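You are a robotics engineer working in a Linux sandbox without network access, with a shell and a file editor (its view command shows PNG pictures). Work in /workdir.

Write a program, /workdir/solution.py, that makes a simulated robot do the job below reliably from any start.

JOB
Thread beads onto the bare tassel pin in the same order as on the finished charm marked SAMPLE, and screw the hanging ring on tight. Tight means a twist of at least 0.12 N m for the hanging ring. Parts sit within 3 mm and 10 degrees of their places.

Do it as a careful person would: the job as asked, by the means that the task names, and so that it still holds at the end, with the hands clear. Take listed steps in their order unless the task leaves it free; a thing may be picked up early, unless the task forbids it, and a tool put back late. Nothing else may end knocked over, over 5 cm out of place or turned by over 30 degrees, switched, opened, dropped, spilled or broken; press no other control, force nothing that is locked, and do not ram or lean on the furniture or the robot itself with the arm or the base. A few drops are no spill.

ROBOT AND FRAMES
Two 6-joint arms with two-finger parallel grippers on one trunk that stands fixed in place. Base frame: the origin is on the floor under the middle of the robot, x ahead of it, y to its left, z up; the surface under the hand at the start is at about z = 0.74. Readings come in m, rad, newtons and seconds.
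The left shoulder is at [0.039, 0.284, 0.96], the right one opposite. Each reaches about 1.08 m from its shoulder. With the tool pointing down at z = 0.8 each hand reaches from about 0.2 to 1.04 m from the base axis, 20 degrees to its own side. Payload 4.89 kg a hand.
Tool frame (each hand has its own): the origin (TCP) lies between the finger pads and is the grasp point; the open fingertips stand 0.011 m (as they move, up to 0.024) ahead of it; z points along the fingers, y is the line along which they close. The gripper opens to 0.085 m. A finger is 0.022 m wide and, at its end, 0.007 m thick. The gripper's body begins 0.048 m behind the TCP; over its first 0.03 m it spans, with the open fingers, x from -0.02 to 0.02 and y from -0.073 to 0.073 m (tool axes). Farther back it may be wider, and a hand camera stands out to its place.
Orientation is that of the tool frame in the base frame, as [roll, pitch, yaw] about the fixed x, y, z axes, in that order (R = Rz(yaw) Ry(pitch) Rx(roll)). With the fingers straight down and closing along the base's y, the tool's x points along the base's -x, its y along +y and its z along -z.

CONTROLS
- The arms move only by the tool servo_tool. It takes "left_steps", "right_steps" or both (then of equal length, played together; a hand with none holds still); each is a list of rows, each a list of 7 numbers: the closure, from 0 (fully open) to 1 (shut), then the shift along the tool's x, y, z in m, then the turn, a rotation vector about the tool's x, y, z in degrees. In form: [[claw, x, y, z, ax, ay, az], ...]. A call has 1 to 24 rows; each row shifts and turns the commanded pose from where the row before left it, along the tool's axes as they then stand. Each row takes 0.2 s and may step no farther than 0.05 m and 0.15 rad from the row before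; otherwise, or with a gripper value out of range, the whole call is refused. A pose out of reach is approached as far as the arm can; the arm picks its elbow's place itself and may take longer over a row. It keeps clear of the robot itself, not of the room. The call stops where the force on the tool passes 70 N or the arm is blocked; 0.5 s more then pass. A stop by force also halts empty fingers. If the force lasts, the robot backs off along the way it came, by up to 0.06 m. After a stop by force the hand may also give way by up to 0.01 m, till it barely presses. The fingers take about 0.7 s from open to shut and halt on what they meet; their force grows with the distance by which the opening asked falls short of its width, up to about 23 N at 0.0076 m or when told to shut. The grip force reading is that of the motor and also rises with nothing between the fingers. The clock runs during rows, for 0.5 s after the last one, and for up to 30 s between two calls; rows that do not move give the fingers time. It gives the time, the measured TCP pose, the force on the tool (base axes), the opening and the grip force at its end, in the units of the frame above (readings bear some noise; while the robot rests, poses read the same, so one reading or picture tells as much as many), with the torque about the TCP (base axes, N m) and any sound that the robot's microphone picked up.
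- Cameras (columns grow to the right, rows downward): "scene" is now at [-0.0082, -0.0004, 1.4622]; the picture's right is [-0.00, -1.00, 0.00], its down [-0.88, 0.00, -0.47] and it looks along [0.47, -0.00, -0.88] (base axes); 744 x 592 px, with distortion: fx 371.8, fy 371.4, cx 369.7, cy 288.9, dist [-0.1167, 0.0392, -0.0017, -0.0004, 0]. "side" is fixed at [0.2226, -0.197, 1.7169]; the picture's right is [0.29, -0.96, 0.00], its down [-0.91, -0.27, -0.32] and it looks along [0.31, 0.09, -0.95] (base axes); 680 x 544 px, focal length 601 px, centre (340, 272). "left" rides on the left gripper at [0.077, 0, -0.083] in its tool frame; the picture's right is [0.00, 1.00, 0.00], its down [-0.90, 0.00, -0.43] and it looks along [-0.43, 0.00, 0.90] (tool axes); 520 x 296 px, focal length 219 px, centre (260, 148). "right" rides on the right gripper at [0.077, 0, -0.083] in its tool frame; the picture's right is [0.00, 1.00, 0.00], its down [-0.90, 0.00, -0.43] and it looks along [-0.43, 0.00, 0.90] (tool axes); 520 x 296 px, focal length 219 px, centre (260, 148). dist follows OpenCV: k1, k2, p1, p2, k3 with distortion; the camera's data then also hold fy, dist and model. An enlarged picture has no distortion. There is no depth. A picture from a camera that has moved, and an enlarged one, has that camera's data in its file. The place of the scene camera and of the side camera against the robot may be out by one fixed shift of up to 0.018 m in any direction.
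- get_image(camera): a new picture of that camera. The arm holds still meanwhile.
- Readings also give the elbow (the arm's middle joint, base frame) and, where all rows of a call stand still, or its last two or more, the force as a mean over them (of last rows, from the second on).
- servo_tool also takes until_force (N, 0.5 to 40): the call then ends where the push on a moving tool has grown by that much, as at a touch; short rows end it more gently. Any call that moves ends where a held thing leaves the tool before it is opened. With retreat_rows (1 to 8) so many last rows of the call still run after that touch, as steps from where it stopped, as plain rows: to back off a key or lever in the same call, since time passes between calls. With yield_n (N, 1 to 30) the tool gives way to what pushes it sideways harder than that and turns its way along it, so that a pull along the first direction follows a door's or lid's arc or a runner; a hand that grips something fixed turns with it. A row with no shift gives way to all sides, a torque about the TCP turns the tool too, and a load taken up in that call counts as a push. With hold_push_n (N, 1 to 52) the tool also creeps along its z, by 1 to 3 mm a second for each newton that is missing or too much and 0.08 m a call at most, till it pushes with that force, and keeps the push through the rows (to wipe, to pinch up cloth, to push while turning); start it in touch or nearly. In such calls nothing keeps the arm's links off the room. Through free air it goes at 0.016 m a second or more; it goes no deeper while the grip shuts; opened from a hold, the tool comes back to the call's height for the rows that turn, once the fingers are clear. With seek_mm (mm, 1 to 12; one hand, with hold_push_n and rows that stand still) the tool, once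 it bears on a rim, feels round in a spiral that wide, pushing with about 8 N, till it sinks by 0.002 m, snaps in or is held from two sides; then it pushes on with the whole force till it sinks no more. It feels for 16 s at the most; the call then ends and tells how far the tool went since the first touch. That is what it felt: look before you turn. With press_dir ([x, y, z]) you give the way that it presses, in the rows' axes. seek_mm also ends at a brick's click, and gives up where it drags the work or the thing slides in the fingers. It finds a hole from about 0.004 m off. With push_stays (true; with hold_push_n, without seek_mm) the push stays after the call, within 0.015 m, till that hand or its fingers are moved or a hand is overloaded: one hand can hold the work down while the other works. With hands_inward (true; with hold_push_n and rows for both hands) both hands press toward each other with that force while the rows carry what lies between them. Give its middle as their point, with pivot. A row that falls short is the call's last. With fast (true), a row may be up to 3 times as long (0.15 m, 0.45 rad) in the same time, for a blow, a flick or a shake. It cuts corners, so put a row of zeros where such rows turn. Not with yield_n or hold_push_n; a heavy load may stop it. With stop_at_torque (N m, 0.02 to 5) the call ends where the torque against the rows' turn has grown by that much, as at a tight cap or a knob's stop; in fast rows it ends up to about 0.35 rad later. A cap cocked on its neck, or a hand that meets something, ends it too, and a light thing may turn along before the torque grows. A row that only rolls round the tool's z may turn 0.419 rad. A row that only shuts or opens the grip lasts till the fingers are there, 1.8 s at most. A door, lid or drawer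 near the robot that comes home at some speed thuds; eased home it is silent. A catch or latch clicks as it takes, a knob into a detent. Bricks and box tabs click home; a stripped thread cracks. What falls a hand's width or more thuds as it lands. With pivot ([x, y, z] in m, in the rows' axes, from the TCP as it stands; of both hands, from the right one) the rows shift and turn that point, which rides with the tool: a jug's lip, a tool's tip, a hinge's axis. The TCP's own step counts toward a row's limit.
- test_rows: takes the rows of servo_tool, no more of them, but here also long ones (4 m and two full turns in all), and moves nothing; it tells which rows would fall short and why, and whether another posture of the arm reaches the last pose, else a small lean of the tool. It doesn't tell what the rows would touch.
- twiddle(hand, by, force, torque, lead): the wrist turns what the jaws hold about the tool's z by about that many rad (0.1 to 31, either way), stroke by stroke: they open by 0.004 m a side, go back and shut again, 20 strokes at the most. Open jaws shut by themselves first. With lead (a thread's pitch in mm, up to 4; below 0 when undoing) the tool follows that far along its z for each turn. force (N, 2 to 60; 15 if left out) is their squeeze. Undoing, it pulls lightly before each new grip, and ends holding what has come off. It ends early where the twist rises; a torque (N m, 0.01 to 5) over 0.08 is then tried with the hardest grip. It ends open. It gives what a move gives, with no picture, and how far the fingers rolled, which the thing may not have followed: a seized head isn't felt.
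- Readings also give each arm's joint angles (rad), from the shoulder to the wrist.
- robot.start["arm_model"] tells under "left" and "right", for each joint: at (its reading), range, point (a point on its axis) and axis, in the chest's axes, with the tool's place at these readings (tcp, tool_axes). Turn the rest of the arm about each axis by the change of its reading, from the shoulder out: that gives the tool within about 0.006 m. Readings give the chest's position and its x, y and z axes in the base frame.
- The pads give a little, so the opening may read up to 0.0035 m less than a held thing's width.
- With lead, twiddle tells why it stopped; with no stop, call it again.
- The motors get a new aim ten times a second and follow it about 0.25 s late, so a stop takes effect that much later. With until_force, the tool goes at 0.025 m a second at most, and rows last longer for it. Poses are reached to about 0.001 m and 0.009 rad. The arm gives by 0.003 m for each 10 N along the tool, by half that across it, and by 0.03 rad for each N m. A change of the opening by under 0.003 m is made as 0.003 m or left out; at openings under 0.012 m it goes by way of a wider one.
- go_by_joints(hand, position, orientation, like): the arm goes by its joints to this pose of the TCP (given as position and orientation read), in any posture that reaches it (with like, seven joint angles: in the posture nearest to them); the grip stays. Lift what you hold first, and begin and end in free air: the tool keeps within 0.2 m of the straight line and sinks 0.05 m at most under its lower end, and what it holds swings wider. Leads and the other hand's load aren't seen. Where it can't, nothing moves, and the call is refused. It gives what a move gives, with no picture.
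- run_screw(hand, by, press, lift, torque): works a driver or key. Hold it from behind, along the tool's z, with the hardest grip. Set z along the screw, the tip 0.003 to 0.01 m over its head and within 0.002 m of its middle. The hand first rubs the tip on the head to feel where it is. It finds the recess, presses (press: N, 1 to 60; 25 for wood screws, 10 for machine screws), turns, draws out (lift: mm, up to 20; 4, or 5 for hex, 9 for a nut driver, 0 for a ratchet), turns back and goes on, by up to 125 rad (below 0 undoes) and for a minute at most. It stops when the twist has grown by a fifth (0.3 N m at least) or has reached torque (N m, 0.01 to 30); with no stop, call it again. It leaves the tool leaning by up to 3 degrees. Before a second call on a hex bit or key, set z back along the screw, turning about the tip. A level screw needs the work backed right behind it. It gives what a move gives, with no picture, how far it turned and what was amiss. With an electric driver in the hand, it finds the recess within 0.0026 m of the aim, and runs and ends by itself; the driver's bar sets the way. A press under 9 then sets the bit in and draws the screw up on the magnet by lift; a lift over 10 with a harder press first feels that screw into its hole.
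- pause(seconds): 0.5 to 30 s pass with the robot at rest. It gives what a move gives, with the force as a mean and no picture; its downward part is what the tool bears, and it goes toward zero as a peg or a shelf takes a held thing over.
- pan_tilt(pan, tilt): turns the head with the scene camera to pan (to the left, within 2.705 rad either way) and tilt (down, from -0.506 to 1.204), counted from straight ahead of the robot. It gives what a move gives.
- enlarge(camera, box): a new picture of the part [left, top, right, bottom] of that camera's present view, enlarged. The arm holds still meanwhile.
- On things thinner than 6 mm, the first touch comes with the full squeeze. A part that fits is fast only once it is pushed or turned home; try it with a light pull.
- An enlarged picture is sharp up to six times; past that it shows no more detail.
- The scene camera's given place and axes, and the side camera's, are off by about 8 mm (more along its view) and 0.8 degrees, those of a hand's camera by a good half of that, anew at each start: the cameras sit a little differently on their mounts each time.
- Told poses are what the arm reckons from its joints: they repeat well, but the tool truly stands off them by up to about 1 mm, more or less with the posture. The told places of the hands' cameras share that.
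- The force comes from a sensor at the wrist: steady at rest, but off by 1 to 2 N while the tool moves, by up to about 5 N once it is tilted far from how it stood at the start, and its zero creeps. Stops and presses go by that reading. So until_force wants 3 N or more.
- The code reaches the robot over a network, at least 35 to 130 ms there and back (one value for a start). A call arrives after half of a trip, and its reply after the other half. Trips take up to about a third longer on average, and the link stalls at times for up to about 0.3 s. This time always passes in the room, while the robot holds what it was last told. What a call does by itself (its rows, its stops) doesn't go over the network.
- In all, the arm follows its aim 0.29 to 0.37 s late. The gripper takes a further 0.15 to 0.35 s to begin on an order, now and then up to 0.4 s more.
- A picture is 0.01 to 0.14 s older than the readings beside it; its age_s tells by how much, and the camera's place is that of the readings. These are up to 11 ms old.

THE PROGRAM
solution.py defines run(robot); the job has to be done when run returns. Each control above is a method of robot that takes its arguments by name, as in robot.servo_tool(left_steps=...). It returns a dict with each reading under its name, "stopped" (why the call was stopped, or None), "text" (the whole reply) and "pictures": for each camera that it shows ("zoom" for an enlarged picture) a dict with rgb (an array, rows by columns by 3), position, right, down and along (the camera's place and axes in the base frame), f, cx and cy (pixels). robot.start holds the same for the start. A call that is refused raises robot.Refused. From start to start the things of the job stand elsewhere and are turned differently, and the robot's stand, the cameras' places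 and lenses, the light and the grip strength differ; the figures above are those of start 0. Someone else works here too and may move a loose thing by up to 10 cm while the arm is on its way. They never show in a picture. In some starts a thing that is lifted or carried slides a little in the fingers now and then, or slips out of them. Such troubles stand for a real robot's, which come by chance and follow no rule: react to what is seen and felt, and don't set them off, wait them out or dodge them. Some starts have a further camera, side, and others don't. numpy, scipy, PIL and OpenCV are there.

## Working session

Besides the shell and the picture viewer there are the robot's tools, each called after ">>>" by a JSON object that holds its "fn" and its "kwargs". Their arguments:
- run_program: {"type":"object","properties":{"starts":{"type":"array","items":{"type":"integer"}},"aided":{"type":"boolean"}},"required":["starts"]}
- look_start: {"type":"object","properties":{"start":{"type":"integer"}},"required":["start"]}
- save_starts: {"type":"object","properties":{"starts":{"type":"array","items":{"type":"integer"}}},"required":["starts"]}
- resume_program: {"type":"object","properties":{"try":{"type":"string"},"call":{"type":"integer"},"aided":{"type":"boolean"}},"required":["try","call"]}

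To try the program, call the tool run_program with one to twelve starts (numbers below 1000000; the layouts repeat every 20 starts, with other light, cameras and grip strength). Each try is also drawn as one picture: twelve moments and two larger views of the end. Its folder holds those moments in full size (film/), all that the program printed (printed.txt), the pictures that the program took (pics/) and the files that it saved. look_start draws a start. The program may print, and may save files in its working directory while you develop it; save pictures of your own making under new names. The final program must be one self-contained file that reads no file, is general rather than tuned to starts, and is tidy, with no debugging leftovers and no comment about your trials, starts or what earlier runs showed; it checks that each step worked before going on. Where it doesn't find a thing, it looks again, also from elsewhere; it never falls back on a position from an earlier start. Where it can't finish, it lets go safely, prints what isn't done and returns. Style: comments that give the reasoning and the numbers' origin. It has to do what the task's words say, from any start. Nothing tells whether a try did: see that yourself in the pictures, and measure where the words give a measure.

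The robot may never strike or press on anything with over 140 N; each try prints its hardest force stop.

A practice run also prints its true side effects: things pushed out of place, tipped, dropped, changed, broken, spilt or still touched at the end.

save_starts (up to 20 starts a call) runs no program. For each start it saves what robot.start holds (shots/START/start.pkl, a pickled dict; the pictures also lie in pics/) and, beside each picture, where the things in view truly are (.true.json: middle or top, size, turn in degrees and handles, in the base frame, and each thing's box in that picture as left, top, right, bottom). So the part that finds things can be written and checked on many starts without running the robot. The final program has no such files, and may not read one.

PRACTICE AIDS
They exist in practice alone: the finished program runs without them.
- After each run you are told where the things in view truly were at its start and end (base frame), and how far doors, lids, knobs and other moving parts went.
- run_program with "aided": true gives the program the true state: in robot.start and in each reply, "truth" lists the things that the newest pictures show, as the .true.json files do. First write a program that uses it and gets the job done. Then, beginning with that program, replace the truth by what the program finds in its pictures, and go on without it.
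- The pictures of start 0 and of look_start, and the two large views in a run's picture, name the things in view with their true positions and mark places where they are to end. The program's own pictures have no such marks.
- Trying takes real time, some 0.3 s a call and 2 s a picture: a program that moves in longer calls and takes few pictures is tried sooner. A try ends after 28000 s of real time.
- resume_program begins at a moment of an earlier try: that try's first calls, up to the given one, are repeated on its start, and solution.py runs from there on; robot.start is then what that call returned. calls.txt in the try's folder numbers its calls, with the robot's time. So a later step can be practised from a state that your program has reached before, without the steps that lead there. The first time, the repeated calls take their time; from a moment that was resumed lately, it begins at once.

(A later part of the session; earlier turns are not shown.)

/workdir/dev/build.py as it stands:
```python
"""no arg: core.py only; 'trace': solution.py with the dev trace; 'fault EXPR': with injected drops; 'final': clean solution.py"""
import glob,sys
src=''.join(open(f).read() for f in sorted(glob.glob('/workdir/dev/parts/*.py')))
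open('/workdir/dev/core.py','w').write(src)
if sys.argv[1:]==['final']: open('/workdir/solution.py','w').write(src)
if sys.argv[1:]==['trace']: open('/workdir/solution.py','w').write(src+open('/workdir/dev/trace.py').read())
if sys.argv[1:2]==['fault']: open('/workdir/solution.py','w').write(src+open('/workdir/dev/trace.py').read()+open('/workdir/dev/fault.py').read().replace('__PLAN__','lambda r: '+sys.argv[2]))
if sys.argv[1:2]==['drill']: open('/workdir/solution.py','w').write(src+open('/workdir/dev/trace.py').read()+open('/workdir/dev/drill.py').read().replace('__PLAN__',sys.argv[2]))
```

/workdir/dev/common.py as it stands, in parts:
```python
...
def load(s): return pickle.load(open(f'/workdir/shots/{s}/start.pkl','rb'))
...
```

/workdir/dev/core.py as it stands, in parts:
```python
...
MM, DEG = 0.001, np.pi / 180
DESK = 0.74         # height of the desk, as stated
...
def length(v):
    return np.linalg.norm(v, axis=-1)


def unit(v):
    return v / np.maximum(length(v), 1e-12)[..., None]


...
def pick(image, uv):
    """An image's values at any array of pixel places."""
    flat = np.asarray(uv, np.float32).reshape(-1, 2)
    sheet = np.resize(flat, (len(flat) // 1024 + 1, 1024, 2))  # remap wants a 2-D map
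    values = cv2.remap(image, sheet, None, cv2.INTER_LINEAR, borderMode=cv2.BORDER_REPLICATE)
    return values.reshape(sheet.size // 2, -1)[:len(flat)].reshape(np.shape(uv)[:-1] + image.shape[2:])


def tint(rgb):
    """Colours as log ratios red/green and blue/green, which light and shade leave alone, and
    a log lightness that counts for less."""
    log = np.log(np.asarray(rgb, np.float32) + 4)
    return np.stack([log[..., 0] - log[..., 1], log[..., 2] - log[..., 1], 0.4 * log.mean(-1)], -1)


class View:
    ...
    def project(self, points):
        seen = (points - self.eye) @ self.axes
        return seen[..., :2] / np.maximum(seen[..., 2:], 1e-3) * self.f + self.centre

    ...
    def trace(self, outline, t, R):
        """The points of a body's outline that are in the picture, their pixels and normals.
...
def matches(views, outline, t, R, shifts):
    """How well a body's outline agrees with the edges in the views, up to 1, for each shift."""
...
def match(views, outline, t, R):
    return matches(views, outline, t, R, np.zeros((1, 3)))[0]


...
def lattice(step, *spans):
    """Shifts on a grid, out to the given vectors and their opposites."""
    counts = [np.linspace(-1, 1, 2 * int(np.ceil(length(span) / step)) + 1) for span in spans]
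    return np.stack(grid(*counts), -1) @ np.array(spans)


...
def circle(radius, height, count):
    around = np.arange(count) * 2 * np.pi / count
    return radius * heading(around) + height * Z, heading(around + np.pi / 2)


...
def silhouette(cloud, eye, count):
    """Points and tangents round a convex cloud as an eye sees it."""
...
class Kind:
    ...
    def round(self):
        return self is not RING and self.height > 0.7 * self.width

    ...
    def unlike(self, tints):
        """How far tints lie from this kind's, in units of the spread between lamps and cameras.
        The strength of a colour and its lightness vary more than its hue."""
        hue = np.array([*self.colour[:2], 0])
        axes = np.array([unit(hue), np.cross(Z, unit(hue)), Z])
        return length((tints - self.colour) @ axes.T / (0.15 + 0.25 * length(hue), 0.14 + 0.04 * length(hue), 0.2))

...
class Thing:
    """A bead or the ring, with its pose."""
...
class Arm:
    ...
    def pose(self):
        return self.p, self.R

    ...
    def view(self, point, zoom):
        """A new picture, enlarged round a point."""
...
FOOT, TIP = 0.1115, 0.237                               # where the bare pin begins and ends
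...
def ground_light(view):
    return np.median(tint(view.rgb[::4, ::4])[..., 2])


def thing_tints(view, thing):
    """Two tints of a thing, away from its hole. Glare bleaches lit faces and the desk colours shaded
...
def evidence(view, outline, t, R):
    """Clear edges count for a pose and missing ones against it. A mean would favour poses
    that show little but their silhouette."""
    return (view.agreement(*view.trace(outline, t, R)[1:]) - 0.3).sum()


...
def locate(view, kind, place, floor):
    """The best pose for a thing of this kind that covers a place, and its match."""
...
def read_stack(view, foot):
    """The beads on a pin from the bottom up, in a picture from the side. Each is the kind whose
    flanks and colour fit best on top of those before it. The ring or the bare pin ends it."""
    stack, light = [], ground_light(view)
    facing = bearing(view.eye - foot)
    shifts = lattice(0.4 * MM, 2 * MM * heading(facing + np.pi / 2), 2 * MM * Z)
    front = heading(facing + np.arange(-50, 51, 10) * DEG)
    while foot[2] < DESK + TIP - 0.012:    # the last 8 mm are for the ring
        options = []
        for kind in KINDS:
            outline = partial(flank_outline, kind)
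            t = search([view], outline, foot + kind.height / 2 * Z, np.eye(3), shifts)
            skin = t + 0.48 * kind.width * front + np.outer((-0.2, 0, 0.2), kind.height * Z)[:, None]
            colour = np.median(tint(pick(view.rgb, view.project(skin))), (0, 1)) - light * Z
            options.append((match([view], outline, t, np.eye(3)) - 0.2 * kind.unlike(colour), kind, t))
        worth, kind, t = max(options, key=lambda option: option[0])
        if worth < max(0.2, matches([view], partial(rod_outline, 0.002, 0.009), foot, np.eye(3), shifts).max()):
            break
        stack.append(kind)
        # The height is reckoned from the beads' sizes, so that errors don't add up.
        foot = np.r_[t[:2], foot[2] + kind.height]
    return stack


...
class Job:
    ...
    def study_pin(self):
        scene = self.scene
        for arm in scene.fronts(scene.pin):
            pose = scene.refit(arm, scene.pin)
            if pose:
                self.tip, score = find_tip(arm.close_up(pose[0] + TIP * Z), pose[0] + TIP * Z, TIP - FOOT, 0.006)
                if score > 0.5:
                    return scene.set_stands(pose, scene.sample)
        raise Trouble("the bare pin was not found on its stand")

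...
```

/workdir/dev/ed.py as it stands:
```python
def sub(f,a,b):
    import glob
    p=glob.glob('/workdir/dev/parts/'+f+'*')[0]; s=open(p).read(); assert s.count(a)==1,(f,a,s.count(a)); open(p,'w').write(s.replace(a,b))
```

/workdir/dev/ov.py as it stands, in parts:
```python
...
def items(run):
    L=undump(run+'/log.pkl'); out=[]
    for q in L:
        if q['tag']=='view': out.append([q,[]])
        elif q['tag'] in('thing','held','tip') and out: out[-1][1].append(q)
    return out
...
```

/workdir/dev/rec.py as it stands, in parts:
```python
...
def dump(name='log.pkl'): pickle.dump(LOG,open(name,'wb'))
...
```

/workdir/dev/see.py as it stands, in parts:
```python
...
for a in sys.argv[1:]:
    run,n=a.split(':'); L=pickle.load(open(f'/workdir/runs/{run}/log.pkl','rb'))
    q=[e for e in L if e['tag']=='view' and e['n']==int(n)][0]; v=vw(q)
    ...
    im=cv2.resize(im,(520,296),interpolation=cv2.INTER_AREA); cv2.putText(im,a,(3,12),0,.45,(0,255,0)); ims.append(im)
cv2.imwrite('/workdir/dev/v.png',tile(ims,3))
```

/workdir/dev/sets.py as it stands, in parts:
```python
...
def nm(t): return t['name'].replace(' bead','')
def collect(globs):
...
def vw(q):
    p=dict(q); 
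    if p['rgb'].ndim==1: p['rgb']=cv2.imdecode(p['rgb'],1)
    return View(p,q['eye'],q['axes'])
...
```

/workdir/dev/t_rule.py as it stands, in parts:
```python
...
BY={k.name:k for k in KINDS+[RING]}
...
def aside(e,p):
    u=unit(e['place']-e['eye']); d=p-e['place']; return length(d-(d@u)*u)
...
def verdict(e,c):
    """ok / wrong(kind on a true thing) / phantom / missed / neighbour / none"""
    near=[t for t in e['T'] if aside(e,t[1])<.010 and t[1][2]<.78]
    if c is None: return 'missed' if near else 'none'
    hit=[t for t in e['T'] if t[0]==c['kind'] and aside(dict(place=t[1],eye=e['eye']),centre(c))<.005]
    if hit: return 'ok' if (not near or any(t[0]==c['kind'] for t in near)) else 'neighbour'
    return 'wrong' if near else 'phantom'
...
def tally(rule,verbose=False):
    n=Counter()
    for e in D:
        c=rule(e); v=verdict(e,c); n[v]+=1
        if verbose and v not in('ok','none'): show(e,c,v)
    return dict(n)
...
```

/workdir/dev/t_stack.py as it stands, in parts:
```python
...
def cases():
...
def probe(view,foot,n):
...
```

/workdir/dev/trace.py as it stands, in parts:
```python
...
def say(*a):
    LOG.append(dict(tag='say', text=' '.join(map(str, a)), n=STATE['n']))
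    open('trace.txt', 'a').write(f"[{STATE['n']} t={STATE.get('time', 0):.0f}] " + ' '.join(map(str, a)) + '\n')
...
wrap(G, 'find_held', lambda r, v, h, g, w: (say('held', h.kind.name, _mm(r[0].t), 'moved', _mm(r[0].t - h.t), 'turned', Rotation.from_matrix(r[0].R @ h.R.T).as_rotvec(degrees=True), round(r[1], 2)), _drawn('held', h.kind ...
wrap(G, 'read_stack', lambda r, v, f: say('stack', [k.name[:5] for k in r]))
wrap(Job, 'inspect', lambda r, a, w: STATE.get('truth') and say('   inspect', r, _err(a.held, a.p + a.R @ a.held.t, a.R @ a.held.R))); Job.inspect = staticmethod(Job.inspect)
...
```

```bash
cd /workdir; cat > /tmp/r2.py <<'E'
import sys; sys.path.insert(0,'/workdir/dev')
from t_rule import *
def W(e,c): return c['ev']-10*c['miss'].min()-600*aside(e,c['middle'])
def rule(e,mm=2.7):
    best,most=None,6
    for c in e['C']:
        if c['pc']<2 and c['miss'].min()<mm and W(e,c)>most: best,most=c,W(e,c)
    return best
print(tally(rule,True)); print(tally(partial(rule,mm=9)))
ok={};no=[];marg=[]
for e in D:
    c=rule(e); v=verdict(e,c)
    if v=='ok':
        ok.setdefault(c['kind'],[]).append(W(e,c))
        o=[(W(e,k),k['kind']) for k in e['C'] if k is not c]
        if o: marg.append((round(W(e,c)-max(o)[0],1),c['kind'][:5],max(o)[1][:5],e['run'],e['n']))
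    if v=='none' and e['C']: no.append(max(W(e,c) for c in e['C']))
for k,w in ok.items(): print(k,len(w),np.percentile(w,[0,1,5,50]).round())
print(np.sort(no)[-20:].round(1)); 
for m in sorted(marg)[:25]: print(m)
print('pc of ok',np.sort([rule(e)['pc'] for e in D if verdict(e,rule(e))=='ok'])[-12:].round(2))
print('fits per close-up',[np.mean([sum(c['pc']<p for c in e['C']) for e in D]) for p in (1.5,1.75,2)])
E
python /tmp/r2.py
```

```text
wrong 027_start125 794 true [('hangi', 8, 103)] -> gold  ['gold  pc0.2 sc0.55 ev20 m0.3 d3 t88', 'black pc1.6 sc0.38 ev6 m2.5 d5 t21', 'white pc1.9 sc0.38 ev6 m3.1 d5 t21', 'hangi pc0.4 sc0.41 ev14 m0.6 d5 t78']
missed 027_start125 813 true [('long ', 6, 0)] -> None ['gold  pc1.3 sc0.41 ev9 m1.5 d3 t88', 'hangi pc1.2 sc0.36 ev8 m1.3 d3 t0']
wrong 027_start129 600 true [('white', 1, 0)] -> black ['black pc0.3 sc0.91 ev50 m1.2 d1 t0', 'rose  pc1.3 sc0.70 ev19 m2.3 d3 t89', 'white pc0.2 sc0.91 ev50 m1.5 d1 t0', 'blue  pc1.9 sc0.56 ev22 m2.3 d3 t18']
missed 032_start142 228 true [('red b', 1, 85)] -> None ['red b pc0.6 sc0.56 ev12 m0.8 d0 t89', 'rose  pc0.5 sc0.47 ev8 m2.4 d1 t89']
missed 032_start156 469 true [('long ', 10, 85)] -> None ['gold  pc2.0 sc0.54 ev20 m2.3 d2 t20', 'red b pc1.7 sc0.42 ev10 m1.7 d4 t21', 'long  pc1.7 sc0.48 ev15 m1.8 d8 t0', 'black pc0.6 sc0.44 ev12 m2.7 d4 t89', 'rose  pc1.2 sc0.40 ev8 m2.5 d6 t20', 'hangi pc1.9 sc0.35 ev6 m1.6 d6 t82']
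{'ok': 2222, 'none': 1513, 'wrong': 2, 'missed': 3}
{'ok': 2222, 'none': 1513, 'wrong': 2, 'missed': 3}
purple amethyst 147 [25. 26. 31. 38.]
gold spacer 331 [32. 35. 37. 44.]
blue barrel 119 [30. 30. 34. 43.]
black disc 196 [20. 23. 32. 43.]
rose quartz 258 [14. 22. 25. 41.]
white disc 175 [20. 34. 37. 45.]
green jade 153 [13. 20. 22. 40.]
long amber 199 [13. 18. 21. 41.]
hanging ring 452 [ 8. 21. 29. 52.]
red barrel 192 [16. 17. 22. 42.]
[1.3 2.  2.  2.7 2.7 2.9 2.9 3.1 3.2 3.2 3.4 3.7 3.8 3.8 4.3 4.3 4.4 4.7 4.7 4.9]
(np.float64(3.0), 'green', 'purpl', '032_start156', 453)
(np.float64(3.0), 'hangi', 'gold ', '031_start124', 154)
(np.float64(3.3), 'hangi', 'gold ', '027_start125', 1007)
(np.float64(3.8), 'white', 'black', '032_start149', 507)
(np.float64(5.3), 'white', 'black', '022_start129', 209)
(np.float64(6.4), 'green', 'purpl', '032_start156', 455)
(np.float64(6.4), 'rose ', 'black', '032_start155', 152)
(np.float64(6.6), 'white', 'black', '027_start125', 935)
(np.float64(6.8), 'gold ', 'black', '020_start104', 34)
(np.float64(6.8), 'hangi', 'gold ', '027_start125', 1080)
(np.float64(7.2), 'rose ', 'purpl', '032_start155', 88)
(np.float64(8.4), 'black', 'white', '022_start142', 142)
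(np.float64(8.9), 'black', 'white', '022_start142', 158)
(np.float64(9.3), 'white', 'black', '020_start111', 69)
(np.float64(9.7), 'red b', 'hangi', '032_start149', 176)
(np.float64(10.6), 'black', 'white', '027_start137', 89)
(np.float64(10.8), 'black', 'white', '025_start142', 188)
(np.float64(10.9), 'black', 'white', '022_start137', 189)
(np.float64(10.9), 'hangi', 'gold ', '031_start124', 334)
(np.float64(11.3), 'black', 'white', '021_start121', 129)
(np.float64(11.4), 'white', 'black', '032_start145', 358)
(np.float64(11.8), 'black', 'white', '021_start125', 38)
(np.float64(11.8), 'black', 'white', '022_start136', 303)
(np.float64(11.8), 'rose ', 'red b', '032_start156', 432)
(np.float64(12.0), 'black', 'white', '031_start123', 368)
pc of ok [1.08 1.09 1.1  1.13 1.19 1.19 1.21 1.21 1.31 1.33 1.37 1.59]
fits per close-up [np.float64(3.6294117647058823), np.float64(4.810962566844919), np.float64(5.653208556149733)]
```

```bash
cd /workdir; python - <<'E'
import sys; sys.path.insert(0,'dev')
from ed import sub
sub('45', '''    """The thing near a place in a close picture, by shape and colour together, or None.
    A fit to the wood's grain finds edges along a third of its outline at most."""
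    patch = tint(pick(view.rgb, view.project(place + lattice(2 * MM, 0.01 * X, 0.01 * Y))))
    best, most = None, 0.38
    for kind in kinds:
        patch[:, 2] = kind.colour[2]
        if np.percentile(kind.unlike(patch), 10) < 1.5:     # enough of its hue to be worth a fit
            thing, score = locate(view, kind, place, floor)
            miss = kind.unlike(thing_tints(view, thing)).min()
            if miss < 2.7 and score - 0.17 * miss > most:
                best, most = thing, score - 0.17 * miss
    return best
''', '''    """The thing near a place in a close picture, or None. Its edges speak for a kind, and a wrong
    colour or place against it. A clear view of a bead is worth 40, and the wood's grain under 5."""
    patch = tint(pick(view.rgb, view.project(place + lattice(2 * MM, 0.01 * X, 0.01 * Y))))
    best, most = None, 6
    for kind in kinds:
        patch[:, 2] = kind.colour[2]
        if np.percentile(kind.unlike(patch), 10) < 1.8:     # enough of its hue to be worth a fit
            thing = locate(view, kind, place, floor)
            aside = length(np.cross(thing.middle - place, unit(place - view.eye)))
            worth = (evidence(view, kind.outline, thing.t, thing.R)
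                     - 10 * kind.unlike(thing_tints(view, thing)).min() - 0.6 * aside / MM)
            if worth > most:
                best, most = thing, worth
    return best
''')
sub('45', '''that covers a place, and its match."""''', '''that covers a place."""''')
sub('45', '''    t, R, score = max(fits, key=worth)
    return Thing(kind, t, R), score


def identify''', '''    return Thing(kind, *max(fits, key=worth)[:2])


def identify''')
E
grep -n "locate(" dev/*.py | grep -v core.py | grep -v solution_ | head; python dev/build.py; cat dev/see.py; cat > /tmp/m1.py <<'E'
import sys; sys.path.insert(0,'/workdir/dev')
from sets import *
ims=[]
for a in sys.argv[1:]:
    run,n=a.split(':'); L=pickle.load(open(f'/workdir/runs/{run}/log.pkl','rb'))
    q=[e for e in L if e['tag']=='view' and e['n']==int(n)][0]; v=vw(q)
    im=cv2.resize(v.rgb,(520,296)); cv2.putText(im,a,(4,14),0,.5,(255,255,0),1); ims.append(im)
while len(ims)%3: ims.append(ims[0]*0)
cv2.imwrite('/workdir/dev/v.png',np.vstack([np.hstack(ims[i:i+3]) for i in range(0,len(ims),3)])[...,::-1])
E
python /tmp/m1.py 027_start129:600 032_start149:507 022_start129:209 027_start125:935 022_start142:142 032_start155:152
```

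```text
dev/t_acc.py:16:            th,sc=locate(v,kind,place,floor); out.append((kind.name,sc,kind.unlike(thing_tint(v,th))))
dev/t_bands.py:13:        th,sc=locate(v,kind,place,floor)
dev/t_ring.py:7:    F=[locate(v,RING,np.array(t['centre'])-.011*Z,DESK+(0.006 if t['foot_top_z'][0]>.744 else 0),.004) for s,v,t in D]
dev/t_table.py:19:                th,sc=locate(v,kind,place,floor)
dev/t_tint.py:8:    th,sc=locate(v,k,q['point'],floor)
"""see.py run:n ... -> v.png of these pictures with a fresh identify"""
import sys; sys.path.insert(0,'/workdir/dev')
from sets import *; from common import tile
ims=[]
for a in sys.argv[1:]:
    run,n=a.split(':'); L=pickle.load(open(f'/workdir/runs/{run}/log.pkl','rb'))
    q=[e for e in L if e['tag']=='view' and e['n']==int(n)][0]; v=vw(q)
    im=cv2.resize(v.rgb[:,:,::-1],None,fx=2,fy=2,interpolation=cv2.INTER_CUBIC)
    if q['point'][2]<.78:
        r=identify(v,q['point'],DESK)
        if r: draw(v,r.kind.outline,r.t,r.R,2,im); a+=' '+r.kind.name+str(thing_tints(v,r)[0].round(2))
    cv2.circle(im,tuple((v.project(q['point'])*2).astype(int)),4,(0,0,255),-1)
    im=cv2.resize(im,(520,296),interpolation=cv2.INTER_AREA); cv2.putText(im,a,(3,12),0,.45,(0,255,0)); ims.append(im)
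cv2.imwrite('/workdir/dev/v.png',tile(ims,3))
```

View /workdir/dev/v.png

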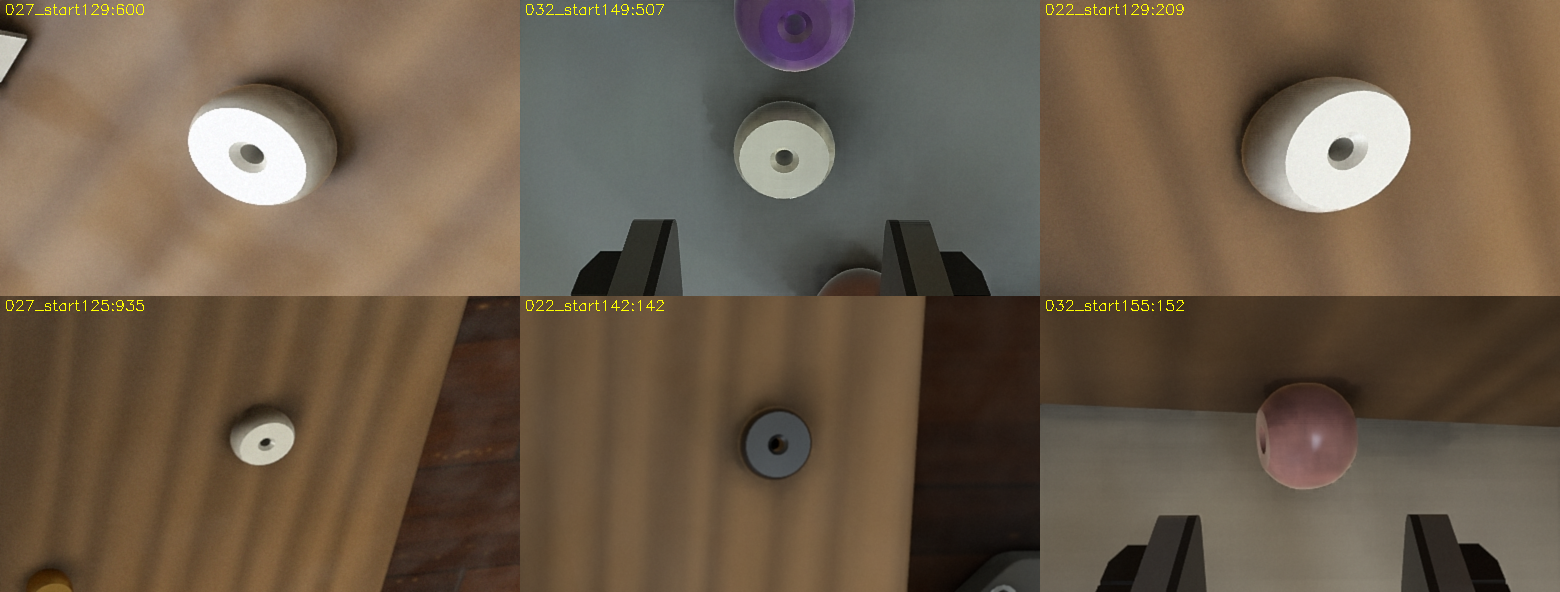

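```bash
cd /workdir; cat > /tmp/r3.py <<'E'
import sys; sys.path.insert(0,'/workdir/dev')
from t_rule import *
from sets import vw
out=[]; cur_=None
for e in D:
    C=[c for c in e['C'] if verdict(e,c)=='ok']
    if not C: continue
    if cur_!=e['run']:
        cur_=e['run']; V={q['n']:q for q in pickle.load(open(f"/workdir/runs/{cur_}/log.pkl",'rb')) if q['tag']=='view'}
    c=C[0]; v=vw(V[e['n']]); th=Thing(BY[c['kind']],c['t'],c['R'])
    rim = silhouette(th.kind.cloud, (v.eye - th.t) @ th.R, 32)[0] @ th.R.T
    points = th.t + np.multiply.outer(np.arange(0.5, 0.97, 0.02), rim).reshape(-1, 3)
    px = tint(pick(v.rgb, v.project(points)))
    thirds=np.array([np.median(t,0) for t in np.array_split(px[np.argsort(px[:,2])],3)])
    out.append((c['kind'],thirds,ground_light(v),e['run'],e['n']))
pickle.dump(out,open('/tmp/thirds.pkl','wb'))
for k in BY:
    L=np.array([t[:,2]-g for kk,t,g,_,_ in out if kk==k])
    print(k,len(L),[np.percentile(L[:,i],[0,2,50,98,100]).round(2).tolist() for i in range(3)], 'mean01',np.percentile(L[:,:2].mean(1),[0,2,50,98,100]).round(2))
E
python /tmp/r3.py; grep -n "def tint" -A8 dev/parts/20*
```

```text
gold spacer 331 [[-0.4, -0.38, -0.16, 0.02, 0.07], [-0.2, -0.05, 0.15, 0.36, 0.46], [-0.18, -0.03, 0.18, 0.39, 0.46]] mean01 [-0.22 -0.17 -0.01  0.15  0.16]
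red barrel 194 [[-0.42, -0.41, -0.23, -0.13, -0.06], [-0.24, -0.22, -0.09, 0.03, 0.11], [-0.18, -0.07, 0.03, 0.29, 0.34]] mean01 [-0.32 -0.31 -0.15 -0.06 -0.03]
long amber 201 [[-0.41, -0.35, -0.14, -0.01, 0.02], [-0.22, -0.16, -0.01, 0.08, 0.15], [-0.02, 0.02, 0.12, 0.27, 0.4]] mean01 [-0.31 -0.24 -0.07  0.03  0.05]
black disc 196 [[-0.55, -0.49, -0.33, -0.2, -0.17], [-0.33, -0.3, -0.06, 0.24, 0.28], [-0.32, -0.29, -0.02, 0.27, 0.34]] mean01 [-0.37 -0.33 -0.21 -0.06 -0.02]
rose quartz 259 [[-0.21, -0.13, 0.04, 0.18, 0.2], [-0.03, 0.03, 0.16, 0.26, 0.28], [0.11, 0.12, 0.28, 0.35, 0.42]] mean01 [-0.11 -0.05  0.1   0.22  0.24]
white disc 176 [[-0.12, -0.01, 0.28, 0.33, 0.35], [0.19, 0.21, 0.35, 0.38, 0.4], [0.19, 0.23, 0.36, 0.4, 0.41]] mean01 [0.07 0.16 0.31 0.35 0.36]
green jade 153 [[-0.43, -0.41, -0.18, -0.02, -0.01], [-0.2, -0.17, -0.01, 0.07, 0.09], [-0.06, 0.0, 0.09, 0.28, 0.39]] mean01 [-0.32 -0.29 -0.09  0.02  0.02]
blue barrel 119 [[-0.37, -0.35, -0.24, -0.17, -0.15], [-0.24, -0.23, -0.13, -0.02, 0.0], [-0.17, -0.16, -0.09, 0.06, 0.21]] mean01 [-0.31 -0.29 -0.18 -0.13 -0.09]
purple amethyst 147 [[-0.26, -0.25, -0.17, -0.08, -0.06], [-0.13, -0.13, -0.07, -0.02, 0.02], [-0.06, -0.05, -0.02, 0.08, 0.12]] mean01 [-0.2  -0.19 -0.12 -0.06 -0.02]
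hanging ring 454 [[-0.47, -0.41, -0.23, -0.07, 0.06], [-0.26, -0.23, -0.09, 0.1, 0.16], [-0.13, -0.05, 0.08, 0.3, 0.37]] mean01 [-0.32 -0.31 -0.17  0.01  0.11]
13:def tint(rgb):
14-    """Colours as log ratios red/green and blue/green, which light and shade leave alone, and
15-    a log lightness that counts for less."""
16-    log = np.log(np.asarray(rgb, np.float32) + 4)
17-    return np.stack([log[..., 0] - log[..., 1], log[..., 2] - log[..., 1], 0.4 * log.mean(-1)], -1)
18-
19-
20-class View:
21-    """A picture with the pinhole camera that took it: its eye, and axes right, down, along."""
```

```bash
cd /workdir; python - <<'E'
import sys; sys.path.insert(0,'dev')
from ed import sub
sub('25','(0.09, -0.1, -0.33)','(0.09, -0.1, -0.36)')
sub('25','(0.04, -0.1, 0.15)','(0.04, -0.1, 0.12)')
E
python dev/build.py; cat dev/t_stack.py; cd dev; time timeout 550 python t_stack.py 2>&1 | tail -30
```

```text
import sys; sys.path.insert(0,'/workdir/dev')
from sets import *
import glob,re,json
ORDER=['gold spacer','red barrel','long amber','black disc','rose quartz','white disc','green jade','gold spacer']
def cases():
  for f in sorted(glob.glob('/workdir/runs/0[2-9]*/log.pkl')+glob.glob('/workdir/runs/019*/log.pkl')):
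    L=pickle.load(open(f,'rb')); t=None
    for e in L:
        if e['tag']=='view': q=e
        if e['tag']=='say' and e['text'].startswith('settle stand'): t=np.array(json.loads(re.search(r'\[.*\]',e['text'])[0]))/1e3
        if e['tag']=='say' and e['text'].startswith('stack'):
            T=q['truth'] or []; pin=[x for x in T if 'tassel pin' in x['name']]
            sample=not pin or length(np.array(pin[0]['centre'][:2])-t[:2])>.05
            n=8 if sample else sum('bead' in x['name'] and x['centre'][2]>.85 and length(np.array(x['centre'][:2])-t[:2])<.01 for x in T)
            yield f.split('/')[3],q['n'],vw(q),t+FOOT*Z,n,sample
def probe(view,foot,n):
    out=[];light=ground_light(view); facing=bearing(view.eye-foot)
    shifts=lattice(0.4*MM,2*MM*heading(facing+np.pi/2),2*MM*Z); front=heading(facing+np.arange(-50,51,10)*DEG)
    for k in range(min(n+1,8)):
        options=[]
        for kind in KINDS:
            outline=partial(flank_outline,kind)
            t=search([view],outline,foot+kind.height/2*Z,np.eye(3),shifts)
            skin=t+0.48*kind.width*front+np.outer((-0.2,0,0.2),kind.height*Z)[:,None]
            colour=np.median(tint(pick(view.rgb,view.project(skin))),(0,1))-light*Z
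            options.append((match([view],outline,t,np.eye(3))-0.2*kind.unlike(colour),kind,t))
        w,kind,t=max(options,key=lambda o:o[0])
        rod=matches([view],partial(rod_outline,0.002,0.009),foot,np.eye(3),lattice(.3*MM,2*MM*heading(facing+np.pi/2))).max()
        out.append((w,rod,kind.name)); foot=np.r_[t[:2],foot[2]+kind.height]
    return out
if __name__=='__main__':
  real=[];ph=[];bad=0;N=0
  for run,c,v,foot,n,sample in cases():
    got=[k.name for k in read_stack(v,foot)]; N+=1
    if got!=ORDER[:n]: bad+=1; print('WRONG',run,c,n,[g[:3] for g in got])
    if len(sys.argv)>1:
        o=probe(v,foot,n); real+=[x[:2] for x in o[:n]]
        if n<8: print(run,c,n,'next',np.round(o[-1][:2],2),o[-1][2])
  print(bad,'of',N)
  if real: real=np.array(real); print('real worth',np.percentile(real[:,0],[0,1,5,50]).round(2),'rod',np.percentile(real[:,1],[50,95,99,100]).round(2),'diff',np.percentile(real[:,0]-real[:,1],[0,1,5,50]).round(2))
WRONG 033_start160 242 8 []
1 of 330
real	0m30.627s
user	0m27.778s
sys	0m1.290s
```

```bash
cd /workdir; grep -n "stack\|settle" runs/033_start160/trace.txt | tail -8; cat > /tmp/s1.py <<'E'
import sys; sys.path.insert(0,'/workdir/dev')
from t_stack import *
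for run,c,v,foot,n,sample in cases():
    if run=='033_start160' and c==242:
        print(foot,probe(v,foot,n)); im=cv2.resize(v.rgb[:,:,::-1],None,fx=2,fy=2); cv2.circle(im,tuple((v.project(foot)*2).astype(int)),3,(0,255,0),-1); cv2.imwrite('/workdir/dev/v.png',im)
E
python /tmp/s1.py
```

```text
12:[28 t=20] stack ['gold ', 'red b', 'long ', 'black', 'rose ', 'white', 'green', 'gold ']
13:[31 t=23] settle stand_outline [499.0, 59.7, 740.0] 0.64
14:[32 t=23] stack ['gold ', 'red b', 'long ', 'black', 'rose ', 'white', 'green', 'gold ']
15:[37 t=30] settle board_outline [396.7, -305.0, 740.0] 0.97
154:[241 t=293] settle stand_outline [437.7, -110.7, 740.0] 0.69
155:[242 t=293] stack []
156:[245 t=295] settle stand_outline [438.3, -111.2, 740.0] 0.64
157:[246 t=295] stack ['gold ', 'red b', 'long ', 'black', 'rose ', 'white', 'green', 'gold ']
[ 0.4377 -0.1107  0.8515] [(np.float64(0.1601731444311903), np.float64(-0.07708742967914371), 'gold spacer'), (np.float64(0.4339268364877264), np.float64(-0.14478050328980754), 'red barrel'), (np.float64(0.617338415287255), np.float64(-0.22617049944976567), 'long amber'), (np.float64(0.5173076776114133), np.float64(-0.1773399064819747), 'black disc'), (np.float64(0.5947220903165069), np.float64(-0.20263565850784201), 'rose quartz'), (np.float64(0.5973399923861562), np.float64(-0.06756568657645443), 'white disc'), (np.float64(0.5024978189174818), np.float64(-0.5144622995140676), 'white disc'), (np.float64(0.14167781656129588), np.float64(-0.11951094155684716), 'gold spacer')]
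```

View /workdir/dev/v.png

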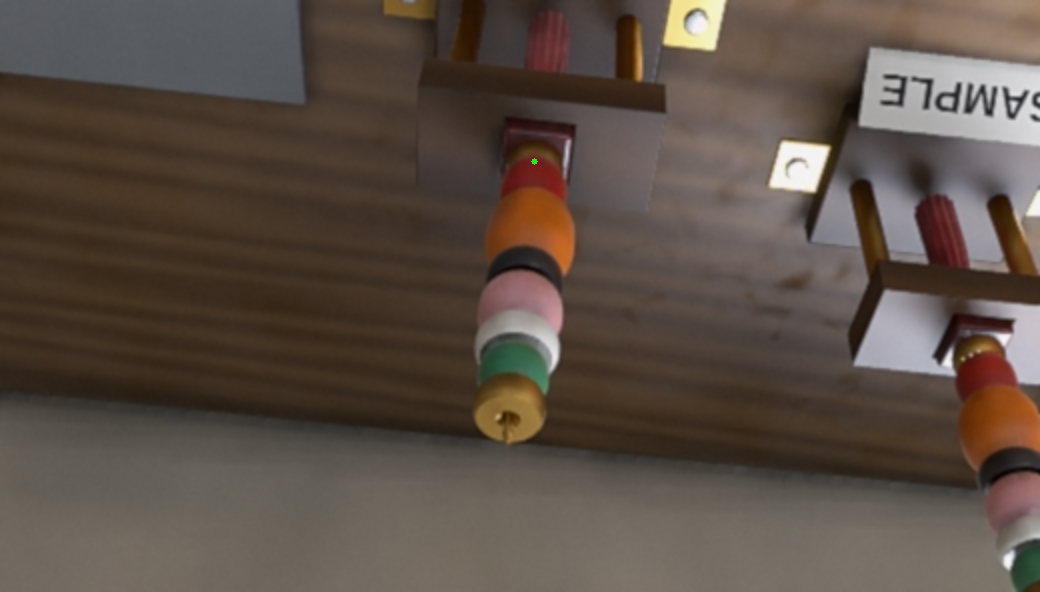

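```bash
cd /workdir/dev; timeout 550 python t_stack.py 1 2>&1 | tail -70
```

```text
020_start117 205 7 next [-0.22  0.59] rose quartz
021_start121 221 7 next [-0.11  0.76] green jade
021_start121 225 7 next [-0.01  0.8 ] white disc
021_start125 94 2 next [-0.24  0.5 ] red barrel
021_start125 98 2 next [-0.15  0.43] red barrel
021_start129 121 3 next [0.04 0.43] gold spacer
021_start129 125 3 next [0.09 0.72] gold spacer
021_start134 215 7 next [-0.16  0.75] rose quartz
021_start134 219 7 next [-0.07  0.76] white disc
022_start129 120 3 next [0.04 0.46] gold spacer
022_start129 124 3 next [0.07 0.72] gold spacer
022_start129 322 7 next [-0.24  0.73] rose quartz
022_start129 326 7 next [-0.21  0.75] rose quartz
022_start136 96 2 next [-0.1   0.27] red barrel
022_start136 100 2 next [-0.31  0.52] red barrel
022_start136 406 7 next [-0.17  0.81] rose quartz
022_start136 410 7 next [-0.07  0.83] white disc
022_start137 114 2 next [-0.13  0.56] red barrel
022_start137 118 2 next [-0.36  0.37] red barrel
022_start139 96 2 next [-0.2   0.14] red barrel
022_start139 100 2 next [-0.26  0.51] red barrel
022_start139 216 6 next [0.2  0.75] white disc
022_start139 220 6 next [0.22 0.86] white disc
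022_start139 224 6 next [0.25 0.87] white disc
022_start139 230 6 next [0.2 0.6] white disc
022_start139 236 6 next [0.   0.65] white disc
022_start141 85 2 next [-0.17  0.5 ] red barrel
022_start141 89 2 next [-0.27  0.4 ] red barrel
022_start141 214 6 next [0.28 0.73] white disc
022_start141 218 6 next [0.26 0.73] white disc
022_start141 222 6 next [0.22 0.81] white disc
022_start141 228 6 next [0.21 0.65] white disc
022_start141 234 6 next [0.01 0.61] white disc
022_start142 93 2 next [-0.13  0.32] red barrel
022_start142 97 2 next [-0.27  0.43] red barrel
022_start142 182 4 next [0.08 0.72] black disc
022_start142 186 4 next [0.06 0.37] black disc
022_start142 212 4 next [0.05 0.47] black disc
025_start137 125 2 next [-0.12  0.54] red barrel
025_start137 129 2 next [-0.43  0.38] red barrel
025_start137 181 4 next [0.   0.54] black disc
025_start137 185 4 next [-0.06  0.57] black disc
025_start139 97 2 next [-0.27  0.53] red barrel
025_start139 101 2 next [-0.28  0.18] red barrel
025_start139 245 6 next [0.15 0.83] white disc
025_start139 249 6 next [0.22 0.91] white disc
025_start141 87 2 next [-0.19  0.64] red barrel
025_start141 91 2 next [-0.34  0.5 ] red barrel
025_start141 229 6 next [0.27 0.66] white disc
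025_start141 233 6 next [0.24 0.73] white disc
025_start142 65 0 next [0.1  0.91] red barrel
025_start142 111 2 next [-0.17  0.59] red barrel
025_start142 115 2 next [-0.29  0.49] red barrel
025_start142 214 4 next [0.11 0.63] black disc
025_start142 218 4 next [-0.    0.44] black disc
WRONG 033_start160 242 8 []
1 of 330
real worth [0.14 0.41 0.47 0.69] rod [-0.23  0.12  0.22  0.46] diff [0.24 0.41 0.55 0.89]
```

```bash
cd /workdir; python - <<'E'
import sys; sys.path.insert(0,'dev')
from ed import sub
sub('45','''    flanks and colour fit best on top of those before it. The ring or the bare pin ends it."""''',
'''    flanks and colour fit best on top of those before it. The ring or the bare pin ends it; where
    nothing fits, the picture is no good and the answer is None."""''')
sub('45','''        if worth < max(0.2, matches([view], partial(rod_outline, 0.002, 0.009), foot, np.eye(3), shifts).max()):
            break
''','''        bare = matches([view], partial(rod_outline, 0.002, 0.009), foot, np.eye(3), shifts).max()
        if max(worth, bare) < 0.2:
            return None
        if bare > worth:
            break
''')
sub('70','''            if pose:
                yield read_stack(arm.view(pose[0] + 0.18 * Z, 2.5), pose[0] + FOOT * Z), pose
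''','''            stack = pose and read_stack(arm.view(pose[0] + 0.18 * Z, 2.5), pose[0] + FOOT * Z)
            if stack is not None:
                yield stack, pose
''')
s=open('dev/trace.py').read()
s=s.replace("say('stack', [k.name[:5] for k in r]))","say('stack', r and [k.name[:5] for k in r]))"); open('dev/trace.py','w').write(s)
s=open('dev/t_stack.py').read()
s=s.replace("got=[k.name for k in read_stack(v,foot)]; N+=1","got=read_stack(v,foot); N+=1\n    if got is None: print('unreadable',run,c); continue\n    got=[k.name for k in got]"); open('dev/t_stack.py','w').write(s)
E
python dev/build.py; cd dev; python t_stack.py; cat > /tmp/q1.py <<'E'
# post-threading check with the new rule
import sys; sys.path.insert(0,'/workdir/dev')
from sets import *
from multiprocessing import Pool
cv2.setNumThreads(1)
ORDER=['gold spacer','red barrel','long amber','black disc','rose quartz','white disc','green jade','gold spacer']
tops=DESK+FOOT+np.r_[0,np.cumsum([BY[n].height for n in ORDER])]
mids=(tops[1:]+tops[:-1])/2
def per(run):
    out=[]
    for q,_ in collect([run])[0]:
        p=q['point']
        if p[2]<.8: continue
        k=np.abs(mids-p[2]).argmin(); kind=BY[ORDER[k]]; v=vw(q)
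        there=any(nm(t)==kind.name and length(np.array(t['centre'])-p)<.004 for t in q['truth'])
        def test(k):
            kind=BY[ORDER[k]]; place=np.r_[p[:2],mids[k]]
            s=identify(v,place,tops[k],[kind]); return bool(s and length(s.t-place)<=.004)
        out.append((run,q['n'],k,there,test(k),k<7 and test(k+1)))
    return out
runs=[os.path.basename(p) for g in sys.argv[1:] for p in sorted(glob.glob('/workdir/runs/'+g))]
with Pool(2) as P: R=sum(P.map(per,runs,1),[])
print(len(R),Counter((r[3],r[4]) for r in R),'next seen falsely',[r for r in R if r[5]])
print([r for r in R if r[3]!=r[4]])
E
sed -i 's/^import sys;/import sys,os;/' /tmp/q1.py; time timeout 500 python /tmp/q1.py '033*' '034*' '040*' '025*' '022*'
```

```text
unreadable 033_start160 242
0 of 330
239 Counter({(True, True): 239}) next seen falsely [('033_start161', 165, np.int64(4), True, True, True), ('040_start183', 215, np.int64(4), True, True, True), ('025_start141', 203, np.int64(4), True, True, True), ('022_start141', 189, np.int64(4), True, True, True)]
[]
real	0m33.022s
user	1m2.446s
sys	0m1.807s
```

```bash
cd /workdir/dev; sed -i 's/s=identify(v,place,tops\[k\],\[kind\]); return bool(s and length/s=identify(v,place,tops[k]); return bool(s and s.kind is kind and length/' /tmp/q1.py; time timeout 580 python /tmp/q1.py '033*' '034*' '040*' '025*' '022*'
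```

```text
239 Counter({(True, True): 236, (True, False): 3}) next seen falsely [('033_start161', 165, np.int64(4), True, True, True), ('040_start183', 215, np.int64(4), True, True, True), ('025_start141', 203, np.int64(4), True, True, True)]
[('033_start160', 149, np.int64(3), True, False, False), ('033_start164', 173, np.int64(3), True, False, False), ('040_start190', 141, np.int64(3), True, False, False)]
real	9m13.800s
user	18m1.458s
sys	0m6.630s
```

```bash
cd /workdir/dev; python - <<'E'
s=open('/tmp/q1.py').read()
s=s.replace("s=identify(v,place,tops[k]); return bool(s and s.kind is kind and length(s.t-place)<=.004)",
"s=locate(v,kind,place,tops[k]); return round(evidence(v,kind.outline,s.t,s.R)),round(kind.unlike(thing_tints(v,s)).min(),1),round(length(s.t-place)*1000,1),round(np.degrees(np.arccos(abs(s.R[2,2]))))")
s=s[:s.index("print(len(R)")]+"""
for k in range(8):
    T=np.array([r[4] for r in R if r[2]==k]); print(k,'true  ev',np.percentile(T[:,0],[0,10,50]),'miss',np.percentile(T[:,1],[50,90,100]),'worth',np.percentile(T[:,0]-10*T[:,1],[0,10,50]).round(),'d',T[:,2].max(),'tilt',T[:,3].max())
    if k: print('   false',sorted([(round(r[5][0]-10*r[5][1]),)+tuple(map(float,r[5])) for r in R if r[2]==k-1])[-4:])
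"""
open('/tmp/q2.py','w').write(s)
E
time timeout 580 python /tmp/q2.py '033*' '034*' '040*' '025*' '022*'; python /tmp/m1.py 033_start161:165 040_start183:215 025_start141:203
```

```text
0 true  ev [33.  36.3 40. ] miss [0.4  0.67 0.8 ] worth [25. 31. 36.] d 1.5 tilt 0.0
1 true  ev [32.  33.8 38. ] miss [0.5  1.06 2.1 ] worth [17. 25. 33.] d 1.4 tilt 2.0
   false [(12, 29.0, 1.7, 8.4, 12.0), (12, 30.0, 1.8, 8.0, 9.0), (13, 29.0, 1.6, 7.6, 9.0), (14, 29.0, 1.5, 7.7, 89.0)]
2 true  ev [31.  35.2 39. ] miss [0.6  0.88 1.  ] worth [24. 27. 34.] d 1.1 tilt 1.0
   false [(-15, 8.0, 2.3, 12.7, 22.0), (-15, 9.0, 2.4, 14.6, 29.0), (-12, 8.0, 2.0, 9.2, 88.0), (-12, 10.0, 2.2, 12.7, 20.0)]
3 true  ev [27. 30. 37.] miss [0.9 1.1 1.4] worth [16. 19. 29.] d 1.0 tilt 0.0
   false [(-30, 20.0, 5.0, 1.4, 0.0), (-29, 15.0, 4.4, 3.3, 0.0), (-28, 8.0, 3.6, 1.0, 0.0), (-27, 9.0, 3.6, 3.0, 0.0)]
4 true  ev [31.  33.1 36. ] miss [0.55 0.99 1.1 ] worth [25. 26. 31.] d 1.0 tilt 1.0
   false [(-6, 13.0, 1.9, 12.6, 78.0), (-2, 17.0, 1.9, 7.5, 74.0), (-1, 18.0, 1.9, 7.1, 74.0), (7, 24.0, 1.7, 6.0, 74.0)]
5 true  ev [32.  33.7 38. ] miss [0.85 1.33 1.5 ] worth [23. 24. 30.] d 1.0 tilt 0.0
   false [(11, 31.0, 2.0, 2.4, 0.0), (13, 33.0, 2.0, 2.5, 0.0), (17, 34.0, 1.7, 2.8, 0.0), (23, 42.0, 1.9, 2.0, 0.0)]
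6 true  ev [29.  32.6 35. ] miss [0.6  1.04 1.3 ] worth [21. 24. 29.] d 3.1 tilt 1.0
   false [(-5, 29.0, 3.4, 3.2, 38.0), (-4, 25.0, 2.9, 5.7, 41.0), (-4, 28.0, 3.2, 3.2, 37.0), (-3, 27.0, 3.0, 6.3, 42.0)]
7 true  ev [35.  38.6 46. ] miss [0.5 0.9 1. ] worth [25. 31. 42.] d 1.4 tilt 0.0
   false [(-18, 14.0, 3.2, 7.7, 0.0), (-16, 24.0, 4.0, 6.0, 0.0), (-10, 21.0, 3.1, 6.4, 0.0), (-3, 37.0, 4.0, 4.1, 0.0)]
real	0m30.256s
user	0m57.214s
sys	0m2.083s
```

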